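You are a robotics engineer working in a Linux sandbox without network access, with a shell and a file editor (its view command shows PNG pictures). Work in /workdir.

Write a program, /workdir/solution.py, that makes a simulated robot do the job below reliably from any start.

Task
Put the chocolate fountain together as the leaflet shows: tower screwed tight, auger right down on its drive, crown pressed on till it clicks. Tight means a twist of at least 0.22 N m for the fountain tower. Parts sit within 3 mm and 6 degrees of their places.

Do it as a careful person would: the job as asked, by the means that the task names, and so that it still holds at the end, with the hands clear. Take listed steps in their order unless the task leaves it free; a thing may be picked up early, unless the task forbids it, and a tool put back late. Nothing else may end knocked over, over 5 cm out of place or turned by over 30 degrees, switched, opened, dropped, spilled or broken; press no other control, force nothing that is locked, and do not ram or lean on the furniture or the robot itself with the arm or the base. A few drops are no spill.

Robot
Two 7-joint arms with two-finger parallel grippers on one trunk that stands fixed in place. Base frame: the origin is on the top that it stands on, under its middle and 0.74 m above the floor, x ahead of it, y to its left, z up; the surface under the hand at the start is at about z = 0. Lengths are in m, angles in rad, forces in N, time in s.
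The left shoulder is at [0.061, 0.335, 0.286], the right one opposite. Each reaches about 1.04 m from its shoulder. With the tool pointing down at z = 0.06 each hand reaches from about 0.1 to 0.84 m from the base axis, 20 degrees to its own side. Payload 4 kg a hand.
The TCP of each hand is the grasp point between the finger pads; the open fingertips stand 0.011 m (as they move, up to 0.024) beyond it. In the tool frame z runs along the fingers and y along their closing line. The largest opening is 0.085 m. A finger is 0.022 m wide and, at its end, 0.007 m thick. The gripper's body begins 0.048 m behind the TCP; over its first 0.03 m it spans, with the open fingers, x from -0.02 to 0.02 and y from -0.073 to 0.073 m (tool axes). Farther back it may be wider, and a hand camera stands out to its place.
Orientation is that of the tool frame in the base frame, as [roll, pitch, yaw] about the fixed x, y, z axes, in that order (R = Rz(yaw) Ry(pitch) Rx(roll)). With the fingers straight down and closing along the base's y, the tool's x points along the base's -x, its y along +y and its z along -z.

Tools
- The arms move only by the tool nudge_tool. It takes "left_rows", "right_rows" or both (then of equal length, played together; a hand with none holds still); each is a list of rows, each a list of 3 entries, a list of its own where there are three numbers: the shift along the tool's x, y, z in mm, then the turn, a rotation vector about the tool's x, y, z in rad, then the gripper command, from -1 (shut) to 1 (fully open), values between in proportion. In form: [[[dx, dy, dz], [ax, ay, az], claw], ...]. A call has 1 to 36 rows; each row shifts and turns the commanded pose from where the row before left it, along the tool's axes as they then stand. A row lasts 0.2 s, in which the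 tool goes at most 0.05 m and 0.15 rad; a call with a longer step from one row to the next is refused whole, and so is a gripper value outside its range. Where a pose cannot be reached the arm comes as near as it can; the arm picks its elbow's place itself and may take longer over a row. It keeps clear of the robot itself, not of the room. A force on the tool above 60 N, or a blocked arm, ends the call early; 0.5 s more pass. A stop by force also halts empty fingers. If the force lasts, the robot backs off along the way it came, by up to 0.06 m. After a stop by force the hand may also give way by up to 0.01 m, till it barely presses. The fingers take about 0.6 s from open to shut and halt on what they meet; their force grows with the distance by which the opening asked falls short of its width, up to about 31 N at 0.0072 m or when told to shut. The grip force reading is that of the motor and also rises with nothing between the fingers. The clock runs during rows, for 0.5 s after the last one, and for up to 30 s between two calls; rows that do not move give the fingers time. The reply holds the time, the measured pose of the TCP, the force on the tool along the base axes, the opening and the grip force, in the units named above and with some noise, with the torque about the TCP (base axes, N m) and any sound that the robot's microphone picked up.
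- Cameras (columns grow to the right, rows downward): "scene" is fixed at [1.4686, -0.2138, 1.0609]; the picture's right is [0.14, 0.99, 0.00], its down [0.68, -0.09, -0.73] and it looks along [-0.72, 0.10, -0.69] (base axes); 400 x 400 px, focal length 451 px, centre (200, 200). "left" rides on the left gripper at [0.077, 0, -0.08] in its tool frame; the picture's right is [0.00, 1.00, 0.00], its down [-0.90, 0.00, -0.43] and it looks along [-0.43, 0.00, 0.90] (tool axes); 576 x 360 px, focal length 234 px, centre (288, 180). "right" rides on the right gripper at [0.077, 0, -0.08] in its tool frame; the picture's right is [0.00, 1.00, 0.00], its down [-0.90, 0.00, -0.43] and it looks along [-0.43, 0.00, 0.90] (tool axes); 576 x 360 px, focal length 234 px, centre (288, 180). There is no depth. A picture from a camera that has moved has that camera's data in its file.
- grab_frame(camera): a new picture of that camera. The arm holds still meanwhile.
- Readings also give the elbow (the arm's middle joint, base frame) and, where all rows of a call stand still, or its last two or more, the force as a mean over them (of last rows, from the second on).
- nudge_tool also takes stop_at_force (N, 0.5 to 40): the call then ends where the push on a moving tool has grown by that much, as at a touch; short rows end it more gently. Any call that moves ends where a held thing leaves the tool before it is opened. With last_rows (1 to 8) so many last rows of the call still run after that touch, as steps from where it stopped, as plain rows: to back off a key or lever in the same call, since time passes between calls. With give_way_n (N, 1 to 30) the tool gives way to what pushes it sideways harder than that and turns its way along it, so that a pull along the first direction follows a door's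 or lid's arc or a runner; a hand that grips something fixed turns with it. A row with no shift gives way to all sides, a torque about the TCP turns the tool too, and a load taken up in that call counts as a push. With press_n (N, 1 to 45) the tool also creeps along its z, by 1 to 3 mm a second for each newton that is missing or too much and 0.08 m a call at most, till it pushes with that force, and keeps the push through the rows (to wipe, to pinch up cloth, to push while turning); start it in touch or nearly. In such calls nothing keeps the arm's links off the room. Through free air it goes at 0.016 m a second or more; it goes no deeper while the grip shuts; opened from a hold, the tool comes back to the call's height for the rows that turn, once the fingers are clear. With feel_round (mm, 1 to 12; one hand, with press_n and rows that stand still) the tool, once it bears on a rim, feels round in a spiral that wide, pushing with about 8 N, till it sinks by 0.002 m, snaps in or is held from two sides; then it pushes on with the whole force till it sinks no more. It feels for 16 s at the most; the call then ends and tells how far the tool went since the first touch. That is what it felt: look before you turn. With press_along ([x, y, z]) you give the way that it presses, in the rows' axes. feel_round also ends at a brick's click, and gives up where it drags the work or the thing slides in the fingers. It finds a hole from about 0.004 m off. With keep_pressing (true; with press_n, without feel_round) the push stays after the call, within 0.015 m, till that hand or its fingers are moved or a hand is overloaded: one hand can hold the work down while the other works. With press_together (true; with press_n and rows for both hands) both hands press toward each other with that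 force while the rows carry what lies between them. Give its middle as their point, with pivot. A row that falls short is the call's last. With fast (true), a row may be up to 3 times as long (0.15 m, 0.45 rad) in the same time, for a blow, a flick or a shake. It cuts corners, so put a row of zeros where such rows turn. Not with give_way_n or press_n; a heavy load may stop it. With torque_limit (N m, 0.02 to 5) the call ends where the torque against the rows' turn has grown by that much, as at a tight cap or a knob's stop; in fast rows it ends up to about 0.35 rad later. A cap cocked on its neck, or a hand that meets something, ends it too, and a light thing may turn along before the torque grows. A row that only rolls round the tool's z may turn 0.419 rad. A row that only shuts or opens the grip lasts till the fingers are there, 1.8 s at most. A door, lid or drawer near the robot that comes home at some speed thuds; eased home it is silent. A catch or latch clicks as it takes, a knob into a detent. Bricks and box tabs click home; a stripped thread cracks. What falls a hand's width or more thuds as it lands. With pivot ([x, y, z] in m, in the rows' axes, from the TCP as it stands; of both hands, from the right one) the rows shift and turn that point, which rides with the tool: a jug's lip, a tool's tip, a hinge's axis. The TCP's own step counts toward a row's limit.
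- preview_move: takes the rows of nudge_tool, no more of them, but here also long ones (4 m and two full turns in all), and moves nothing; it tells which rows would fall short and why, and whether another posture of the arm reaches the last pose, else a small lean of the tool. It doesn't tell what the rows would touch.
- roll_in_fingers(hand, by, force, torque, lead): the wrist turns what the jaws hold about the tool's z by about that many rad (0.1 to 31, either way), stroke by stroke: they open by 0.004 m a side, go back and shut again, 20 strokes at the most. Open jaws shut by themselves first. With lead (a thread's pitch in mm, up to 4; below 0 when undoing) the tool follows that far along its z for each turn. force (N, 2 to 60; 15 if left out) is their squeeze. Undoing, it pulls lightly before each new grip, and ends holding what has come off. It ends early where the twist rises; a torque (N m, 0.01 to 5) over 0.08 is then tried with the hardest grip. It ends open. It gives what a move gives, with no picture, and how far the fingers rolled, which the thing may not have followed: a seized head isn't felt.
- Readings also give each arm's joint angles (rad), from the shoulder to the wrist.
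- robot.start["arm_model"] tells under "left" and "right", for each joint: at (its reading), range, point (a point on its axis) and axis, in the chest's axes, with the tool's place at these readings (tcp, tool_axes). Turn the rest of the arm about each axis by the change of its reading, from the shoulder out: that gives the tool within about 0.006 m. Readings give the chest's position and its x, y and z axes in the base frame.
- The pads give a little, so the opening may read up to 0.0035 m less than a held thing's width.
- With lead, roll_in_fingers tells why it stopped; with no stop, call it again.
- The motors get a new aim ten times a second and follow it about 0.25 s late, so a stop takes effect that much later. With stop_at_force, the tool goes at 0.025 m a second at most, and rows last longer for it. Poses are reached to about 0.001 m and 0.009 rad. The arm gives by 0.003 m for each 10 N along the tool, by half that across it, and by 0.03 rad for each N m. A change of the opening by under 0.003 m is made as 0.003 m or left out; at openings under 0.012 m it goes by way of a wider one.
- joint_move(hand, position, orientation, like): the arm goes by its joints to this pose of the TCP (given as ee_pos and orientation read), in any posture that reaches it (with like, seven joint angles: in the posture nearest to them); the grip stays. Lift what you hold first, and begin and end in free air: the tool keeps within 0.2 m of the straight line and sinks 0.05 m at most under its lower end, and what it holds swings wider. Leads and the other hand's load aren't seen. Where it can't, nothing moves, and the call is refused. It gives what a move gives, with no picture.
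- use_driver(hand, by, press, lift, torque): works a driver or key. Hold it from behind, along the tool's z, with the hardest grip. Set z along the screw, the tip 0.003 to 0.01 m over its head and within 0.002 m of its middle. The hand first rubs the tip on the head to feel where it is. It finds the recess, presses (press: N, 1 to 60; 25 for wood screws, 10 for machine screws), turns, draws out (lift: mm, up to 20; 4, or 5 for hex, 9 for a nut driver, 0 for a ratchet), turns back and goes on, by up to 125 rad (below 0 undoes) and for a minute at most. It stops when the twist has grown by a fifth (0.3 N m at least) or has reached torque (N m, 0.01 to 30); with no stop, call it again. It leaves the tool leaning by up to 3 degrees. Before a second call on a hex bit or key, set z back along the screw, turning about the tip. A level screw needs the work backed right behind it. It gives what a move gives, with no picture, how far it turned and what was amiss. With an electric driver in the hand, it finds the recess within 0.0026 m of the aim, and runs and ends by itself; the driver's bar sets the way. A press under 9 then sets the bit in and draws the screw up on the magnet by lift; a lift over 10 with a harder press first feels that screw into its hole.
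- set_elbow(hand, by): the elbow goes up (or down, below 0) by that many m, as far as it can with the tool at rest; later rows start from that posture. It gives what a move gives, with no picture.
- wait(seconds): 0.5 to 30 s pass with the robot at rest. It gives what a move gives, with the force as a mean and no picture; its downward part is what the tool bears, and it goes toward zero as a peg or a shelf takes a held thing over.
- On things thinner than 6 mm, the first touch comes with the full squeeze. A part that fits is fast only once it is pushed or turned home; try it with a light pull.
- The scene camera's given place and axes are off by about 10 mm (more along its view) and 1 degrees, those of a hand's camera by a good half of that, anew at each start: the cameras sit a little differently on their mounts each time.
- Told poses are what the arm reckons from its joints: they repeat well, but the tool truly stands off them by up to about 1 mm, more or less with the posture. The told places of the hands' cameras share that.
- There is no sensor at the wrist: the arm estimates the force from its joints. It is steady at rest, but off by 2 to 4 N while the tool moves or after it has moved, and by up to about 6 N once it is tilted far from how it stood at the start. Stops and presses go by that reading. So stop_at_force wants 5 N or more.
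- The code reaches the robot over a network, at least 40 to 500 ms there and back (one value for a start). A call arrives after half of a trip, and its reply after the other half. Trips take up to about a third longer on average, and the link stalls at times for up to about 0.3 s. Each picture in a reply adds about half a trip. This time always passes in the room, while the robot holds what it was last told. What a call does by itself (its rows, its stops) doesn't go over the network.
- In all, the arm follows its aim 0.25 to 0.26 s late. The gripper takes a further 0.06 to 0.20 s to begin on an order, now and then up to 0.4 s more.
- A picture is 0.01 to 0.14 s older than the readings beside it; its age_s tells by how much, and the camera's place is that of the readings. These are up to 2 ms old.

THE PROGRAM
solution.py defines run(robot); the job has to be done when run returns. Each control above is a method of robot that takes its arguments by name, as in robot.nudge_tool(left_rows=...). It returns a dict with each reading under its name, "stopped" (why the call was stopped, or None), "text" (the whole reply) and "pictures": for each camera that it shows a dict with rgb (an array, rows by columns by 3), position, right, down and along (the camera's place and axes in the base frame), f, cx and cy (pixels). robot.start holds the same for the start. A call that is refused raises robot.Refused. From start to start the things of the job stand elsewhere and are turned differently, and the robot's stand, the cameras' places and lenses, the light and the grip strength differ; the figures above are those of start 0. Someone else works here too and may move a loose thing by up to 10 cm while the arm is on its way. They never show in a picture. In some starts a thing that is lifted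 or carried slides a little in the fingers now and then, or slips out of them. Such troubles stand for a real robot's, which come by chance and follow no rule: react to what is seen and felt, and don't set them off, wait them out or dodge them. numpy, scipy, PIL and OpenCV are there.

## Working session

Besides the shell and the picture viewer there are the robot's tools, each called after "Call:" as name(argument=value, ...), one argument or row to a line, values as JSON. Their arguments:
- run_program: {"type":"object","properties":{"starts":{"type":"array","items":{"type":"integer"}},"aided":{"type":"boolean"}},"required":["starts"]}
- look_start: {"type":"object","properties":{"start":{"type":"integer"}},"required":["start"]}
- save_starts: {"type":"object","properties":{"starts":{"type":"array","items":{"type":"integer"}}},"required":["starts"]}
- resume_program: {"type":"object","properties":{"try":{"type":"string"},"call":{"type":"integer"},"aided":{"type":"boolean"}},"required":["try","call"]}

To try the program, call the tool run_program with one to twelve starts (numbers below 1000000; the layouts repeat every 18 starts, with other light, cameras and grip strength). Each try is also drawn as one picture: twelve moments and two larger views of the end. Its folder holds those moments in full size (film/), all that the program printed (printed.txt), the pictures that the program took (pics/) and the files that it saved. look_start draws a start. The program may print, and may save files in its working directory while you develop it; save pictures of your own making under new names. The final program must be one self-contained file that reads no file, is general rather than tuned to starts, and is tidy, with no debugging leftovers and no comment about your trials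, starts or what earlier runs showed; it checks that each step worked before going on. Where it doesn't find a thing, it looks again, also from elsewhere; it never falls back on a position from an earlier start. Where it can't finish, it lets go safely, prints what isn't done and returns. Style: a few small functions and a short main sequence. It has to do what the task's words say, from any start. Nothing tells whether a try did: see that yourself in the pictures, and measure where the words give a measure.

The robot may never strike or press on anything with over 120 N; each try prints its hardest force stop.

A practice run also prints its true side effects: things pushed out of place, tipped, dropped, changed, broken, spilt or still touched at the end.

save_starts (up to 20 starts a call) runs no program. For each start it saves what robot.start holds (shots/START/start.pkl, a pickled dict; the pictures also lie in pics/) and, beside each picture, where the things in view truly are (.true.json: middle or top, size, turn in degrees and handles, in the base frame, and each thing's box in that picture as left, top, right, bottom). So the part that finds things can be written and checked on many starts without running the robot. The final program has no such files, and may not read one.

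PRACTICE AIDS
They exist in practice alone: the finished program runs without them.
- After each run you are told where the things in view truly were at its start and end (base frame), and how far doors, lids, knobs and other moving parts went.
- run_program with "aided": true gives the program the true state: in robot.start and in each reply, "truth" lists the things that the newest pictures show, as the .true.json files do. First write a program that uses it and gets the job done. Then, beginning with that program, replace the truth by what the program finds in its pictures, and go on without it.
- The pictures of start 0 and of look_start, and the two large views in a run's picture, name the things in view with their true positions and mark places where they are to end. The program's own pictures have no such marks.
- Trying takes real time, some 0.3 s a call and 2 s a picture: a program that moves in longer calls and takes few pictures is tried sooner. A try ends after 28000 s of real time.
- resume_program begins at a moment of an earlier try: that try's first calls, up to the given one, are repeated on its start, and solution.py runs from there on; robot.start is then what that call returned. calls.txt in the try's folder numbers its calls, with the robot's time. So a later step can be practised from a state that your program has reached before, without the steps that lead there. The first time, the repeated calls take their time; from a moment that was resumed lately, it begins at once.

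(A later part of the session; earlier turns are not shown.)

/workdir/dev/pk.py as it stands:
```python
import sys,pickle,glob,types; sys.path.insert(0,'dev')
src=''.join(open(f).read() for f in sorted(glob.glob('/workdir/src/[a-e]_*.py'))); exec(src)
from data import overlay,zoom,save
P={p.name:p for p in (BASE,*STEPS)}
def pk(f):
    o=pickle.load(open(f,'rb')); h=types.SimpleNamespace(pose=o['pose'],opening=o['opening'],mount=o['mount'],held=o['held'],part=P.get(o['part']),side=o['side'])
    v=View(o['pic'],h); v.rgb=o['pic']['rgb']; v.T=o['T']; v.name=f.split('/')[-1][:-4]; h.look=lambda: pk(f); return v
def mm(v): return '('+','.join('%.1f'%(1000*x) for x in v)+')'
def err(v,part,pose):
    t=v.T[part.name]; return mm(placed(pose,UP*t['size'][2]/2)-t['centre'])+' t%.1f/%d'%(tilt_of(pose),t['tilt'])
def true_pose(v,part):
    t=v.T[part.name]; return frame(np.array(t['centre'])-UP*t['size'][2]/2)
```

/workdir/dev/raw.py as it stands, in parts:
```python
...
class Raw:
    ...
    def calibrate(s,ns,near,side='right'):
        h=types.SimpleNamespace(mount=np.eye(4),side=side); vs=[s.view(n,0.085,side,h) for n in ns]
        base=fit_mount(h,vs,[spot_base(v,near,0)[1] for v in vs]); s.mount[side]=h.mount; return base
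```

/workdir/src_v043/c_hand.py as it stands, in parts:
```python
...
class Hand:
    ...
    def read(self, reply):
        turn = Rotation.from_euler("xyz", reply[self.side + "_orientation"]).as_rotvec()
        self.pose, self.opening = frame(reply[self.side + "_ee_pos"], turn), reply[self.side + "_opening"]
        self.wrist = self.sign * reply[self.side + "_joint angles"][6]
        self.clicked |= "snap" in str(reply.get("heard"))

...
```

```bash
cd /workdir; for r in 3052 3053 3057; do echo == $r; ls runs/043_start$r runs/043_start$r/film; cat runs/043_start$r/printed.txt; done; cat dev/resume.py dev/build.sh; nproc
```

```text
== 3052
runs/043_start3052:
calls.txt
film
film.png
pics
printed.txt
solution.py

runs/043_start3052/film:
00_0s.png
01_29s.png
02_60s.png
03_85s.png
04_125s.png
05_160s.png
06_219s.png
07_282s.png
08_394s.png
09_488s.png
10_653s.png
11_775s.png
the large tier slipped out of the fingers
the large tier slipped out of the fingers
the large tier is not where it was seen
the large tier is not where it was seen
the large tier is not where it was seen
the large tier is not where it was seen
the large tier is not where it was seen
the large tier is not where it was seen
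Stopped: the large tier could not be put in its place. Not done: large tier, medium tier, small tier, crown
== 3053
runs/043_start3053:
calls.txt
film
film.png
pics
printed.txt
solution.py

runs/043_start3053/film:
00_0s.png
01_30s.png
02_53s.png
03_75s.png
04_109s.png
05_148s.png
06_185s.png
07_232s.png
08_295s.png
09_367s.png
10_555s.png
11_716s.png
the auger slipped out of the fingers
no hand reaches the auger
no hand reaches the auger
no hand reaches the auger
no hand reaches the auger
no hand reaches the auger
no hand reaches the auger
no hand reaches the auger
Stopped: the auger could not be put in its place. Not done: auger, large tier, medium tier, small tier, crown
== 3057
runs/043_start3057:
calls.txt
film
film.png
pics
printed.txt
solution.py

runs/043_start3057/film:
00_0s.png
01_31s.png
02_56s.png
03_80s.png
04_115s.png
05_158s.png
06_204s.png
07_259s.png
08_332s.png
09_439s.png
10_596s.png
11_711s.png
the tower slipped out of the fingers
the auger slipped out of the fingers
Stopped: the auger is nowhere to be seen. Not done: auger, large tier, medium tier, small tier, crown

def _run(robot):
    bench = Bench(robot)
    for hand in bench.hands:
        hand.mount = np.array({'left': [[1.0, -9.1e-05, 0.000619, 0.0046], [9.4e-05, 0.99999, -0.00436, 0.003276], [-0.000619, 0.00436, 0.99999, -0.010307], [0.0, 0.0, 0.0, 1.0]], 'right': [[0.999857, -0.004713, -0.016223, -0.000749], [0.00456, 0.999945, -0.009427, 0.005947], [0.016266, 0.009352, 0.999824, -0.01031], [0.0, 0.0, 0.0, 1.0]]}[hand.side]); hand.fingers(0.04)
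    bench.axis, bench.built = frame([0.487, -0.067, 0]), [BASE, *STEPS[:2]]
    bench.hints[AUGER] = np.array([0.42, 0.02])
    withdraw(bench)
    try:
        install(bench, AUGER)
    except Trouble as e: print('STOP', e)
    withdraw(bench)
#!/bin/sh
cd /workdir; cat src/[a-e]_*.py > solution.py; [ "$1" = final ] || cat dev/trace.py >> solution.py; [ -f dev/$1.py ] && cat dev/$1.py >> solution.py; python -c "import ast;ast.parse(open('solution.py').read())" && wc -l solution.py
2
```

View /workdir/runs/043_start3052/film.png

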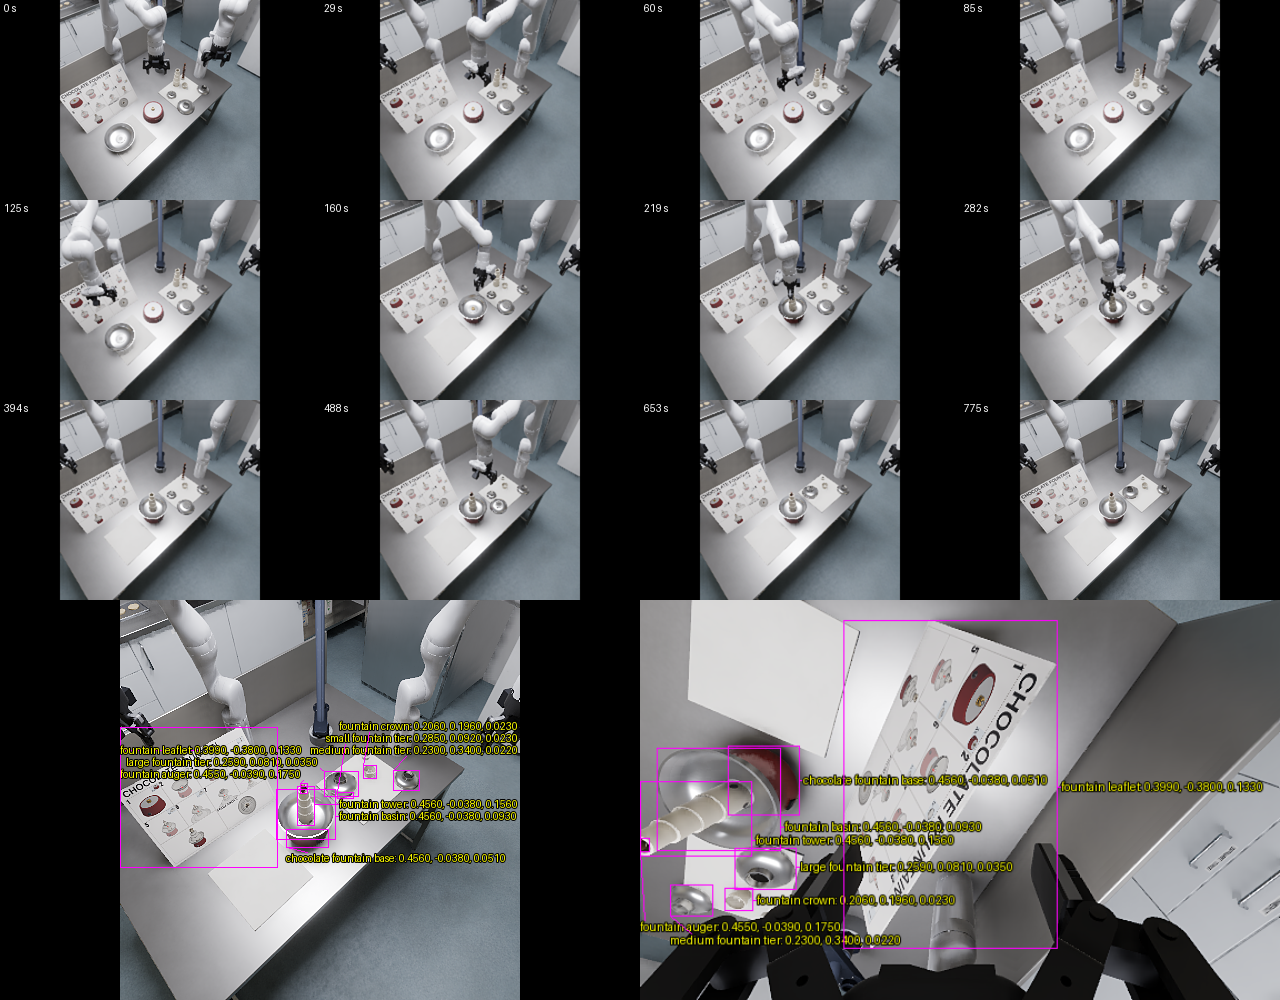

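View /workdir/runs/043_start3053/film.png

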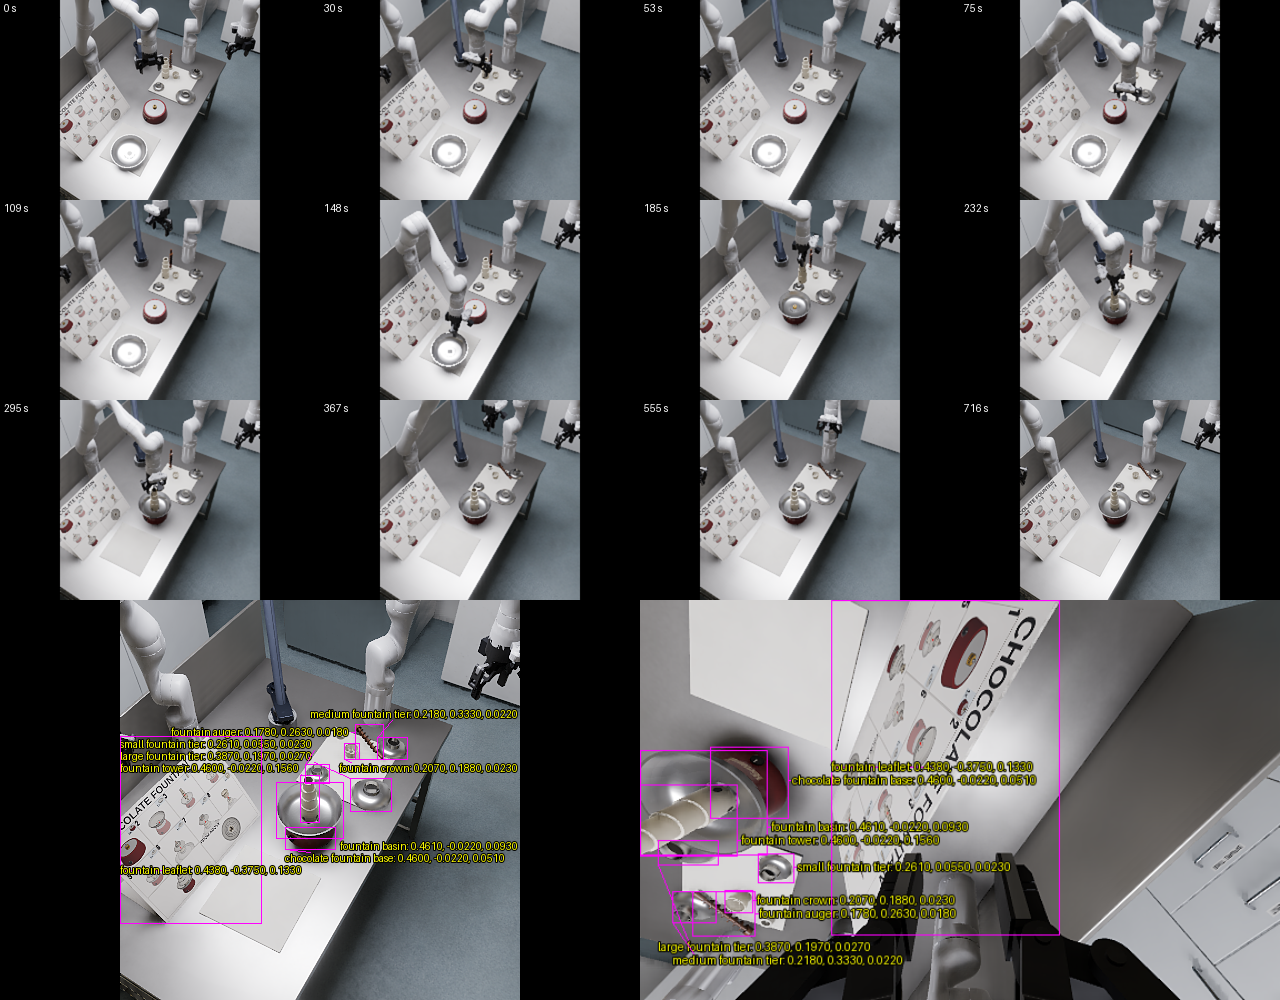

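View /workdir/runs/043_start3057/film.png

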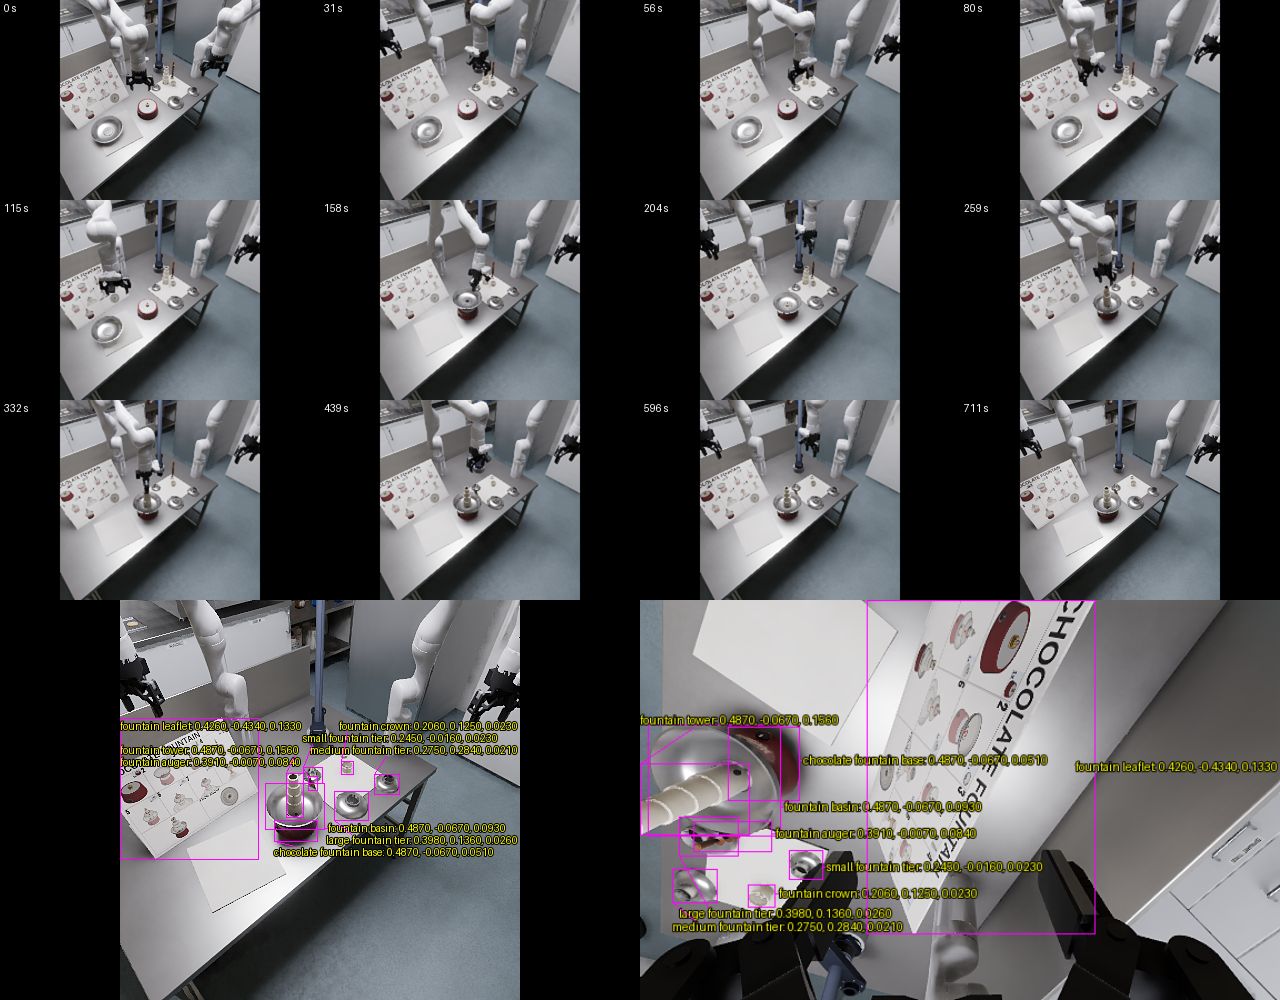

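```bash
cd /workdir; cat dev/raw.py dev/mont.py dev/sub.py /tmp/d.py; head -c 1500 runs/043_start3052/calls.txt; for r in 3052 3053 3057; do wc -l runs/043_start$r/calls.txt; ls runs/043_start$r/pics | wc -l; done
```

```text
# offline views from the pics/ folder of an untraced run; needs shots/START/start.pkl
exec(open('/workdir/dev/pk.py').read())
import json
from PIL import Image
class Raw:
    def __init__(s, run):
        s.dir='runs/%s/pics/'%run; st=pickle.load(open('shots/%s/start.pkl'%run.split('start')[1],'rb')); s.cam={}; s.mount={}
        for side in ('left','right'):
            tool=frame(st[side+'_ee_pos'],Rotation.from_euler('xyz',st[side+'_orientation']).as_rotvec()); s.cam[side]=inverse(tool)@s.told(st['pictures'][side]); s.mount[side]=np.eye(4)
    def told(s,p):
        c=frame(p['position']); c[:3,:3]=Rotation.from_matrix(np.column_stack([p['right'],p['down'],p['along']])).as_matrix(); return c
    def names(s,side): return [int(f.split('/')[-1][:3]) for f in sorted(glob.glob(s.dir+'*_%s.png'%side))]
    def view(s,n,opening=0.085,side='right',hand=None):
        p=json.load(open(s.dir+'%03d_%s.json'%(n,side))); p['rgb']=np.array(Image.open(s.dir+'%03d_%s.png'%(n,side)).convert('RGB'))
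        h=hand or types.SimpleNamespace(mount=s.mount[side],side=side,part=None,held=None); h.pose=s.told(p)@inverse(s.cam[side]); h.opening=opening
        v=View(p,h); v.rgb=p['rgb']; v.name=str(n); h.look=lambda: s.view(n,opening,side,h); return v
    def calibrate(s,ns,near,side='right'):
        h=types.SimpleNamespace(mount=np.eye(4),side=side); vs=[s.view(n,0.085,side,h) for n in ns]
        base=fit_mount(h,vs,[spot_base(v,near,0)[1] for v in vs]); s.mount[side]=h.mount; return base
import sys
from PIL import Image, ImageDraw
out=sys.argv[1]; cols=int(sys.argv[2]); sc=float(sys.argv[3]); fs=sys.argv[4:]
ims=[Image.open(f).convert('RGB') for f in fs]
ims=[i.resize((int(i.width*sc),int(i.height*sc)),Image.LANCZOS) for i in ims]
w=max(i.width for i in ims); h=max(i.height for i in ims)
W=Image.new('RGB',(w*cols,h*((len(ims)+cols-1)//cols)))
for k,i in enumerate(ims):
    ImageDraw.Draw(i).text((3,3),fs[k].split('/')[-1][:-4],fill=(255,255,0))
    W.paste(i,((k%cols)*w,(k//cols)*h))
W.save(out)
def sub(f,*pairs):
    s=open(f).read()
    for a,b in pairs:
        assert s.count(a)==1,(f,a,s.count(a))
        s=s.replace(a,b)
    open(f,'w').write(s)
exec(open('/workdir/dev/raw.py').read())
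r=Raw('040_start3021')
for side,ns in (('left',[18,21,25,29,33]),('right',[47,50,54,58,61,65])):
    base=r.calibrate(ns,[0.487,-0.066],side)
pickle.dump(r.mount,open('/tmp/m3021.pk','wb'))
vs=[r.view(274),r.view(272)]
pose=study(vs,AUGER,np.array([0.438,0.04,0])); print(mm(pose[:3,3]),mm(placed(pose,UP*0.17)),tilt_of(pose))
for side in ('right','left'):
    for n in r.names(side):
        if n>248:
            v=r.view(n,0.085,side); print(n,side[0],'cam',np.round(v.camera[:2,3],2),'%.2f'%clarity([v],AUGER,pose),end=' | ')
print()
st=pickle.load(open('shots/3021/start.pkl','rb'))
b=Bench(types.SimpleNamespace(start=st)); b.axis=frame([0.487,-0.067,0]); b.built=[BASE,BASIN,TOWER]
b.loose={TIERS[0]:frame([0.398,0.136,0.006]),TIERS[1]:frame([0.275,0.284,0.004]),TIERS[2]:frame([0.245,-0.016,0.008]),CROWN:frame([0.206,0.125,0.008]),AUGER:pose}
def fir(options,what):
    print(len(options),[(round(c,1),h.side,round(lean_of(p[1])),np.round(placed(inverse(pose),p[1][:3,3])[2],3)) for c,h,p in sorted(options,key=lambda o:o[0])[:6]]); raise Trouble('x')
b.first_in_reach=fir
with suppress(Trouble): choose_grip(b,AUGER,pose)
pickle.dump(pose,open('/tmp/p3021.pk','wb'))
1 1.0 s nudge_tool
2 8.4 s joint_move
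3 9.4 s nudge_tool
4 17.6 s joint_move
5 17.6 s preview_move
6 17.7 s preview_move
7 21.8 s nudge_tool
8 22.6 s nudge_tool
9 22.6 s grab_frame
10 24.1 s nudge_tool
11 24.1 s grab_frame
12 28.8 s preview_move
13 30.9 s nudge_tool
14 30.9 s grab_frame
15 31.2 s preview_move
16 33.9 s nudge_tool
17 34.0 s grab_frame
18 34.3 s preview_move
19 38.5 s nudge_tool
20 38.6 s grab_frame
21 38.9 s preview_move
22 41.3 s nudge_tool
23 41.3 s grab_frame
24 41.6 s preview_move
25 44.8 s nudge_tool
26 44.8 s grab_frame
27 45.1 s preview_move
28 48.0 s nudge_tool
29 48.0 s grab_frame
30 50.2 s nudge_tool
31 53.4 s joint_move
32 53.4 s preview_move
33 57.4 s nudge_tool
34 58.1 s nudge_tool
35 58.2 s grab_frame
36 59.5 s nudge_tool
37 59.6 s grab_frame
38 64.0 s preview_move
39 65.2 s nudge_tool
40 65.2 s grab_frame
41 65.5 s preview_move
42 68.2 s nudge_tool
43 68.3 s grab_frame
44 68.6 s preview_move
45 73.1 s nudge_tool
46 73.2 s grab_frame
47 73.5 s preview_move
48 75.4 s nudge_tool
49 75.5 s grab_frame
50 75.8 s preview_move
51 77.7 s nudge_tool
52 77.7 s grab_frame
53 78.0 s preview_move
54 79.6 s nudge_tool
55 79.6 s grab_frame
56 81.9 s nudge_tool
57 84.7 s joint_move
58 84.7 s preview_move
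59 89.0 s nudge_tool
60 89.7 s nudge_tool
61 89.8 s grab_frame
62 91.2 s nudge_tool
63 91.2 s grab_frame
64 106.1 s nudge_tool
65 108.7 s joint_move
66 108.8 s preview_move
67 108.8 s preview_move
68 108.9 s preview_move
69 108.9 s preview_move
70 109.0 s previe370 runs/043_start3052/calls.txt
144
305 runs/043_start3053/calls.txt
134
271 runs/043_start3057/calls.txt
112
```

Call:
save_starts(
  starts=[3052,3053,3057],
)

```text
shots/3052: start.pkl, pics/000_scene.true.json, pics/000_right.true.json, pics/000_left.true.json
shots/3053: start.pkl, pics/000_scene.true.json, pics/000_right.true.json, pics/000_left.true.json
shots/3057: start.pkl, pics/000_scene.true.json, pics/000_right.true.json, pics/000_left.true.json
```

```bash
cd /workdir; for r in 3052 3053 3057; do echo == $r; ls runs/043_start$r/pics/*.png | sed 's/.*\///; s/.png//; s/_right/r/; s/_left/l/' | tr '\n' ' '; echo; done; sed -n '205,290p' runs/043_start3052/calls.txt | grep -v preview | awk '{printf "%s:%s:%s ", $1,$2,substr($4,1,1)}'; echo; sed -n '165,215p' runs/043_start3053/calls.txt | grep -v preview | awk '{printf "%s:%s:%s ", $1,$2,substr($4,1,1)}'; echo;  sed -n '185,235p' runs/043_start3057/calls.txt | grep -v preview | awk '{printf "%s:%s:%s ", $1,$2,substr($4,1,1)}'; cat dev/pk.py
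```

```text
== 3052
000l 000r 000_scene 011l 014l 018l 022l 025l 029l 032l 036l 043r 046r 050r 053r 057r 060r 063r 067r 075l 077l 092r 094r 102r 109r 111r 118r 124r 131r 133r 140r 144r 191r 198l 200l 214r 216r 223l 225l 234r 241r 243r 250r 259l 261l 275l 277l 281l 283l 290l 294l 300l 310r 312r 320l 327r 329r 337l 344r 346r 354l 361r 363r 371l 378r 380r 388l 395r 397r 405l 412r 414r 
== 3053
000l 000r 000_scene 012l 014l 018l 021l 025l 029l 032l 036l 044r 046r 050r 053r 057r 061r 064r 068r 076l 078l 093r 095r 103r 110r 112r 119r 125r 128r 135r 137r 144r 148r 195r 202l 204l 209l 211l 219r 233l 235l 240l 242l 250l 252l 257l 259l 267l 269l 274l 276l 284l 286l 291l 293l 301l 303l 308l 310l 318l 320l 325l 327l 335l 337l 342l 344l 
== 3057
000l 000r 000_scene 012l 014l 018l 022l 025l 029l 033l 041r 043r 047r 050r 054r 058r 061r 065r 073l 075l 090r 092r 100r 107r 109r 116r 122r 135l 137l 142l 144l 154r 160r 163r 169r 173r 220r 225r 239r 241r 245r 247r 252r 254r 261l 263l 270r 272r 279l 281l 286l 288l 293l 295l 309r 311r 
205:419.9:n 206:419.9:g 207:424.4:n 208:424.4:g 209:427.2:n 210:428.0:n 211:435.6:n 212:436.7:n 213:437.8:n 214:437.8:g 215:439.5:n 216:442.2:j 218:444.0:n 219:448.5:n 220:456.3:n 221:463.0:n 222:463.1:g 223:464.4:n 224:464.4:g 225:467.2:n 226:468.8:n 227:470.0:n 229:472.4:n 230:473.6:n 231:474.5:n 232:476.0:n 233:482.9:j 235:486.6:n 236:487.7:n 237:487.7:g 238:489.1:n 239:489.1:g 241:497.4:n 242:498.2:n 243:498.2:g 244:499.6:n 245:499.6:g 247:501.8:n 248:505.4:n 249:513.2:n 250:515.7:n 251:515.8:g 252:518.1:n 253:525.9:n 254:528.4:n 255:528.5:g 256:531.4:n 257:532.8:n 258:533.7:n 260:536.1:n 261:536.1:g 262:539.2:n 263:540.4:n 264:541.5:n 265:542.4:n 266:548.3:j 268:552.4:n 269:553.7:n 270:553.7:g 271:555.1:n 272:555.2:g 273:557.4:n 274:560.1:j 276:561.3:n 277:565.4:n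 278:573.1:n 279:574.9:n 280:574.9:g 281:577.1:n 282:582.7:j 284:586.7:n 285:587.5:n 286:587.5:g 287:588.9:n 288:588.9:g 289:591.2:n 290:594.0:j 
165:311.3:j 167:315.8:n 168:316.6:n 169:316.8:g 170:318.2:n 171:318.4:g 173:331.6:n 174:332.4:n 175:332.6:g 176:334.0:n 177:334.2:g 178:338.5:n 179:341.3:j 181:342.5:n 182:347.7:n 183:355.5:n 184:355.7:g 185:359.6:n 186:361.5:n 187:362.8:n 189:364.6:n 190:365.9:n 191:367.1:n 192:367.9:n 193:372.1:j 195:376.4:n 196:377.4:n 197:377.5:g 198:378.9:n 199:379.1:g 201:411.1:n 202:412.0:n 203:412.1:g 204:413.7:n 205:413.8:g 206:419.2:n 207:421.8:j 211:425.6:n 212:426.4:n 213:426.6:g 214:428.1:n 215:428.2:g 
185:369.1:n 186:369.2:g 188:371.6:n 189:374.8:n 190:378.9:n 191:379.0:g 192:383.2:n 193:384.5:n 194:385.8:n 196:389.6:n 197:390.9:n 198:392.1:n 199:392.9:n 200:396.1:j 202:400.3:n 203:401.8:n 204:401.9:g 205:403.5:n 206:403.7:g 208:406.3:n 209:407.1:n 210:407.3:g 211:408.8:n 212:408.9:g 214:440.6:n 215:441.5:n 216:441.6:g 217:443.1:n 218:443.3:g 219:474.6:n 220:477.4:j 222:481.4:n 223:482.2:n 224:482.4:g 225:484.6:n 226:484.8:g 227:516.1:n 228:518.6:j 230:522.4:n 231:523.2:n 232:523.4:g 233:524.9:n 234:525.0:g 235:556.4:n import sys,pickle,glob,types; sys.path.insert(0,'dev')
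src=''.join(open(f).read() for f in sorted(glob.glob('/workdir/src/[a-e]_*.py'))); exec(src)
from data import overlay,zoom,save
P={p.name:p for p in (BASE,*STEPS)}
def pk(f):
    o=pickle.load(open(f,'rb')); h=types.SimpleNamespace(pose=o['pose'],opening=o['opening'],mount=o['mount'],held=o['held'],part=P.get(o['part']),side=o['side'])
    v=View(o['pic'],h); v.rgb=o['pic']['rgb']; v.T=o['T']; v.name=f.split('/')[-1][:-4]; h.look=lambda: pk(f); return v
def mm(v): return '('+','.join('%.1f'%(1000*x) for x in v)+')'
def err(v,part,pose):
    t=v.T[part.name]; return mm(placed(pose,UP*t['size'][2]/2)-t['centre'])+' t%.1f/%d'%(tilt_of(pose),t['tilt'])
def true_pose(v,part):
    t=v.T[part.name]; return frame(np.array(t['centre'])-UP*t['size'][2]/2)
```

```bash
cd /workdir; d=runs/043_start3052/pics; python dev/mont.py /tmp/m1.png 3 0.9 $d/259_left.png $d/275_left.png $d/277_left.png $d/290_left.png $d/294_left.png $d/300_left.png $d/310_right.png $d/312_right.png $d/320_left.png; e=runs/043_start3053/pics; f=runs/043_start3057/pics; python dev/mont.py /tmp/m2.png 3 0.9 $e/219_right.png $e/233_left.png $e/240_left.png $f/225_right.png $f/239_right.png $f/241_right.png $f/245_right.png $f/252_right.png $f/261_left.png
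```

```text
(no output)
```

View /tmp/m1.png

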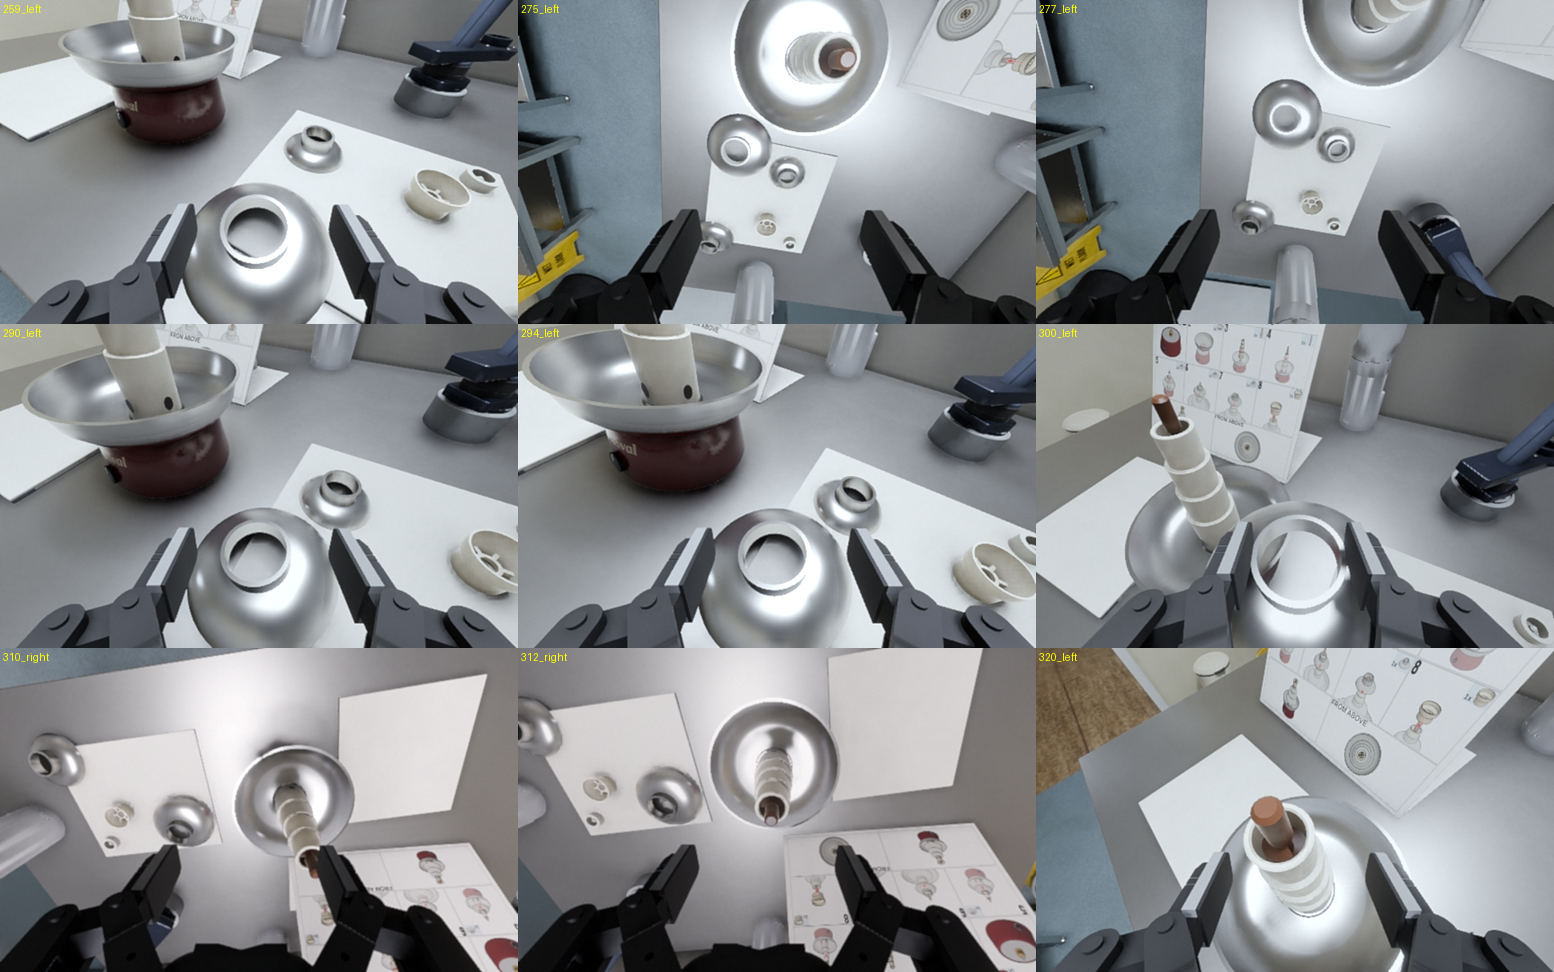

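View /tmp/m2.png

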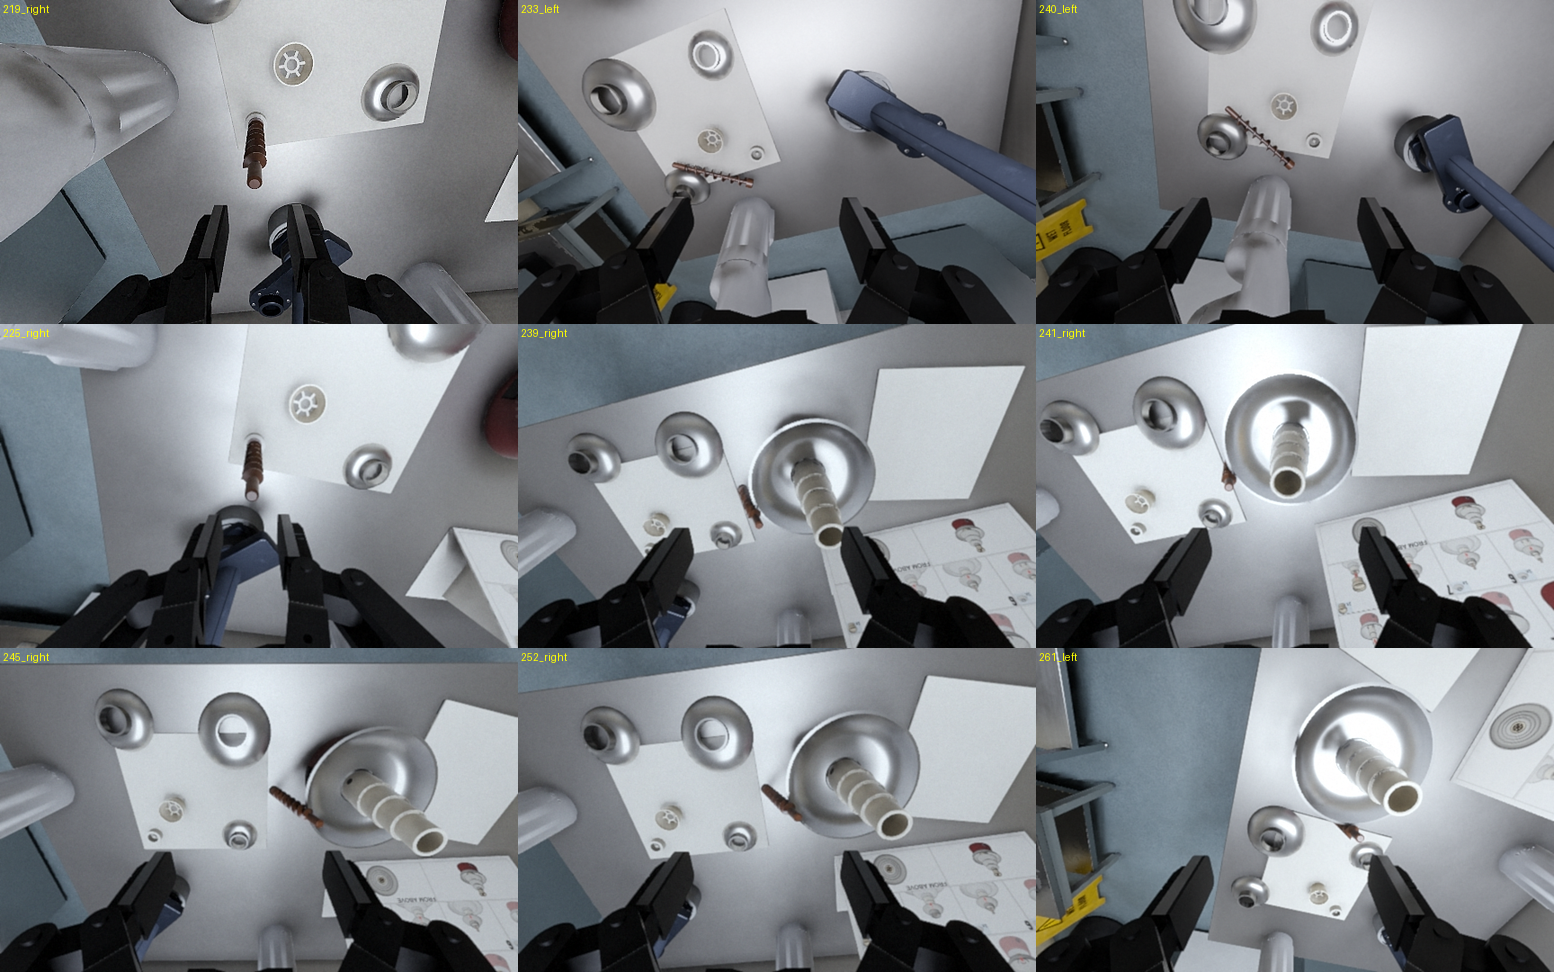

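```bash
cd /workdir; cat > /tmp/cal.py <<'E'
exec(open('/workdir/dev/raw.py').read())
for run,near,L,R in (('043_start3052',[0.456,-0.038],[18,22,25,29,32,36],[50,53,57,60,63,67]),('043_start3053',[0.46,-0.022],[18,21,25,29,32,36],[50,53,57,61,64,68]),('043_start3057',[0.487,-0.067],[18,22,25,29,33],[47,50,54,58,61,65])):
    r=Raw(run)
    for side,ns in (('left',L),('right',R)):
        base=r.calibrate(ns,near,side); print(run,side,mm(base[:3,3]))
    pickle.dump(r.mount,open('/tmp/m%s.pk'%run[-4:],'wb'))
E
time OMP_NUM_THREADS=1 python /tmp/cal.py; sed -n '200,222p' runs/043_start3053/calls.txt; cat dev/data.py | head -40; cat dev/mkresume.py
```

```text
043_start3052 left (455.4,-37.3,0.0)
043_start3052 right (454.4,-38.4,0.0)
043_start3053 left (460.4,-22.6,0.0)
043_start3053 right (460.4,-20.8,0.0)
043_start3057 left (486.4,-66.1,0.0)
043_start3057 right (487.1,-66.7,0.0)
200 409.3 s preview_move
201 411.1 s nudge_tool
202 412.0 s nudge_tool
203 412.1 s grab_frame
204 413.7 s nudge_tool
205 413.8 s grab_frame
206 419.2 s nudge_tool
207 421.8 s joint_move
208 421.9 s preview_move
209 422.0 s preview_move
210 422.2 s preview_move
211 425.6 s nudge_tool
212 426.4 s nudge_tool
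213 426.6 s grab_frame
214 428.1 s nudge_tool
215 428.2 s grab_frame
216 458.4 s preview_move
217 460.0 s nudge_tool
218 460.9 s nudge_tool
219 461.0 s grab_frame
220 462.4 s nudge_tool
221 462.6 s grab_frame
222 467.4 s nudge_tool
import sys,pickle,glob; sys.path.insert(0,'src')
import numpy as np, cv2
from scipy.spatial.transform import Rotation
class H:
    def __init__(s): s.mount=np.eye(4)
def short(n): return n.replace('fountain ','').replace('chocolate ','')
def load(f,hands,V):
    o=pickle.load(open(f,'rb')); st=o['state']; p=np.array(o['pic']['position'])
    h='left' if np.linalg.norm(p-st['left_ee_pos'])<np.linalg.norm(p-st['right_ee_pos']) else 'right'
    hd=hands[h]; T=np.eye(4); T[:3,:3]=Rotation.from_euler('xyz',st[h+'_orientation']).as_matrix(); T[:3,3]=st[h+'_ee_pos']; hd.pose=T; hd.opening=st[h+'_opening']
    v=V(o['pic'],hd); v.rgb=o['pic']['rgb']; v.side=h; v.name=f.split('/')[-1][:-4]; v.T={short(t['name']):t for t in (o['truth'] or [])}; v.opening=hd.opening
    return v
def overlay(v,items,sc=2):
    im=v.rgb.copy(); im[v.free==0]=im[v.free==0]*0.7+np.array([0,0,60]); im=cv2.resize(im,None,fx=sc,fy=sc,interpolation=cv2.INTER_CUBIC)
    for shape,pose in items:
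        seen=np.linalg.inv(v.camera)@pose
        P,n,f,gap,free=v.match(shape,seen)
        for u,g in zip(v.project(P@seen[:3,:3].T+seen[:3,3])[free],gap[free]):
            cv2.circle(im,tuple(np.round((u+.5)*sc-.5).astype(int)),1 if sc>2 else 0,(0,255,0) if g<1 else (255,0,255),-1)
    return im
def save(ims,cols,f='v/m.png'):
    from PIL import Image
    h=max(i.shape[0] for i in ims); w=max(i.shape[1] for i in ims); W=np.zeros((h*((len(ims)+cols-1)//cols),w*cols,3),np.uint8)
    for k,i in enumerate(ims): W[k//cols*h:k//cols*h+i.shape[0],k%cols*w:k%cols*w+i.shape[1]]=i
    Image.fromarray(W).save(f)
def zoom(v,items,size=430,pad=1.15):
    shape,pose=items[0]; seen=np.linalg.inv(v.camera)@pose; P=v.outline(shape,seen)[0]; u=v.project(P@seen[:3,:3].T+seen[:3,3]); u=np.clip(u,0,[575,359])
    c=(u.max(0)+u.min(0))/2; h=max(12,(u.max(0)-u.min(0)).max()/2*pad); s=size/2/h
    M=np.array([[s,0,size/2-s*c[0]],[0,s,size/2-s*c[1]]]); im=v.rgb.copy(); im[v.free==0]=im[v.free==0]*0.7+np.array([0,0,60]); im=cv2.warpAffine(im,M,(size,size),flags=cv2.INTER_CUBIC)
    for shape,pose in items:
        seen=np.linalg.inv(v.camera)@pose; P,n,f,gap,free=v.match(shape,seen)
        for u,g in zip(v.project(P@seen[:3,:3].T+seen[:3,3])[free],gap[free]): cv2.circle(im,tuple(np.round(M@[*u,1]).astype(int)),1,(0,255,0) if g<1 else (255,0,255),-1)
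    cv2.putText(im,v.name,(3,14),0,0.5,(255,255,0)); return im
# mkresume.py RUN PKL_LEFT PKL_RIGHT nbuilt hintx hinty : writes dev/resume.py, which starts from a saved state
import sys,pickle,glob,numpy as np
run,n=sys.argv[1],int(sys.argv[2]); M={}
for f in sorted(glob.glob('runs/%s/p*.pkl'%run)):
    o=pickle.load(open(f,'rb')); M[o['side']]=o['mount'].round(6).tolist(); base=o['T']['base']['centre']
hint='bench.hints[STEPS[%d]] = np.array([%s, %s])'%(n,*sys.argv[3:5]) if len(sys.argv)>3 else 'pass'
open('dev/resume.py','w').write('''
def _run(robot):
    bench = Bench(robot)
    for hand in bench.hands:
        hand.mount = np.array(%r[hand.side]); hand.fingers(0.04)
    bench.axis, bench.built = frame([%r, %r, 0]), [BASE, *STEPS[:%d]]
    %s
    withdraw(bench)
    try:
        for part in STEPS[%d:]: install(bench, part)
    except Trouble as e: print('STOP', e)
    withdraw(bench)
'''%(M,base[0],base[1],n,hint,n))
real	0m9.852s
user	0m9.258s
sys	0m0.431s
```

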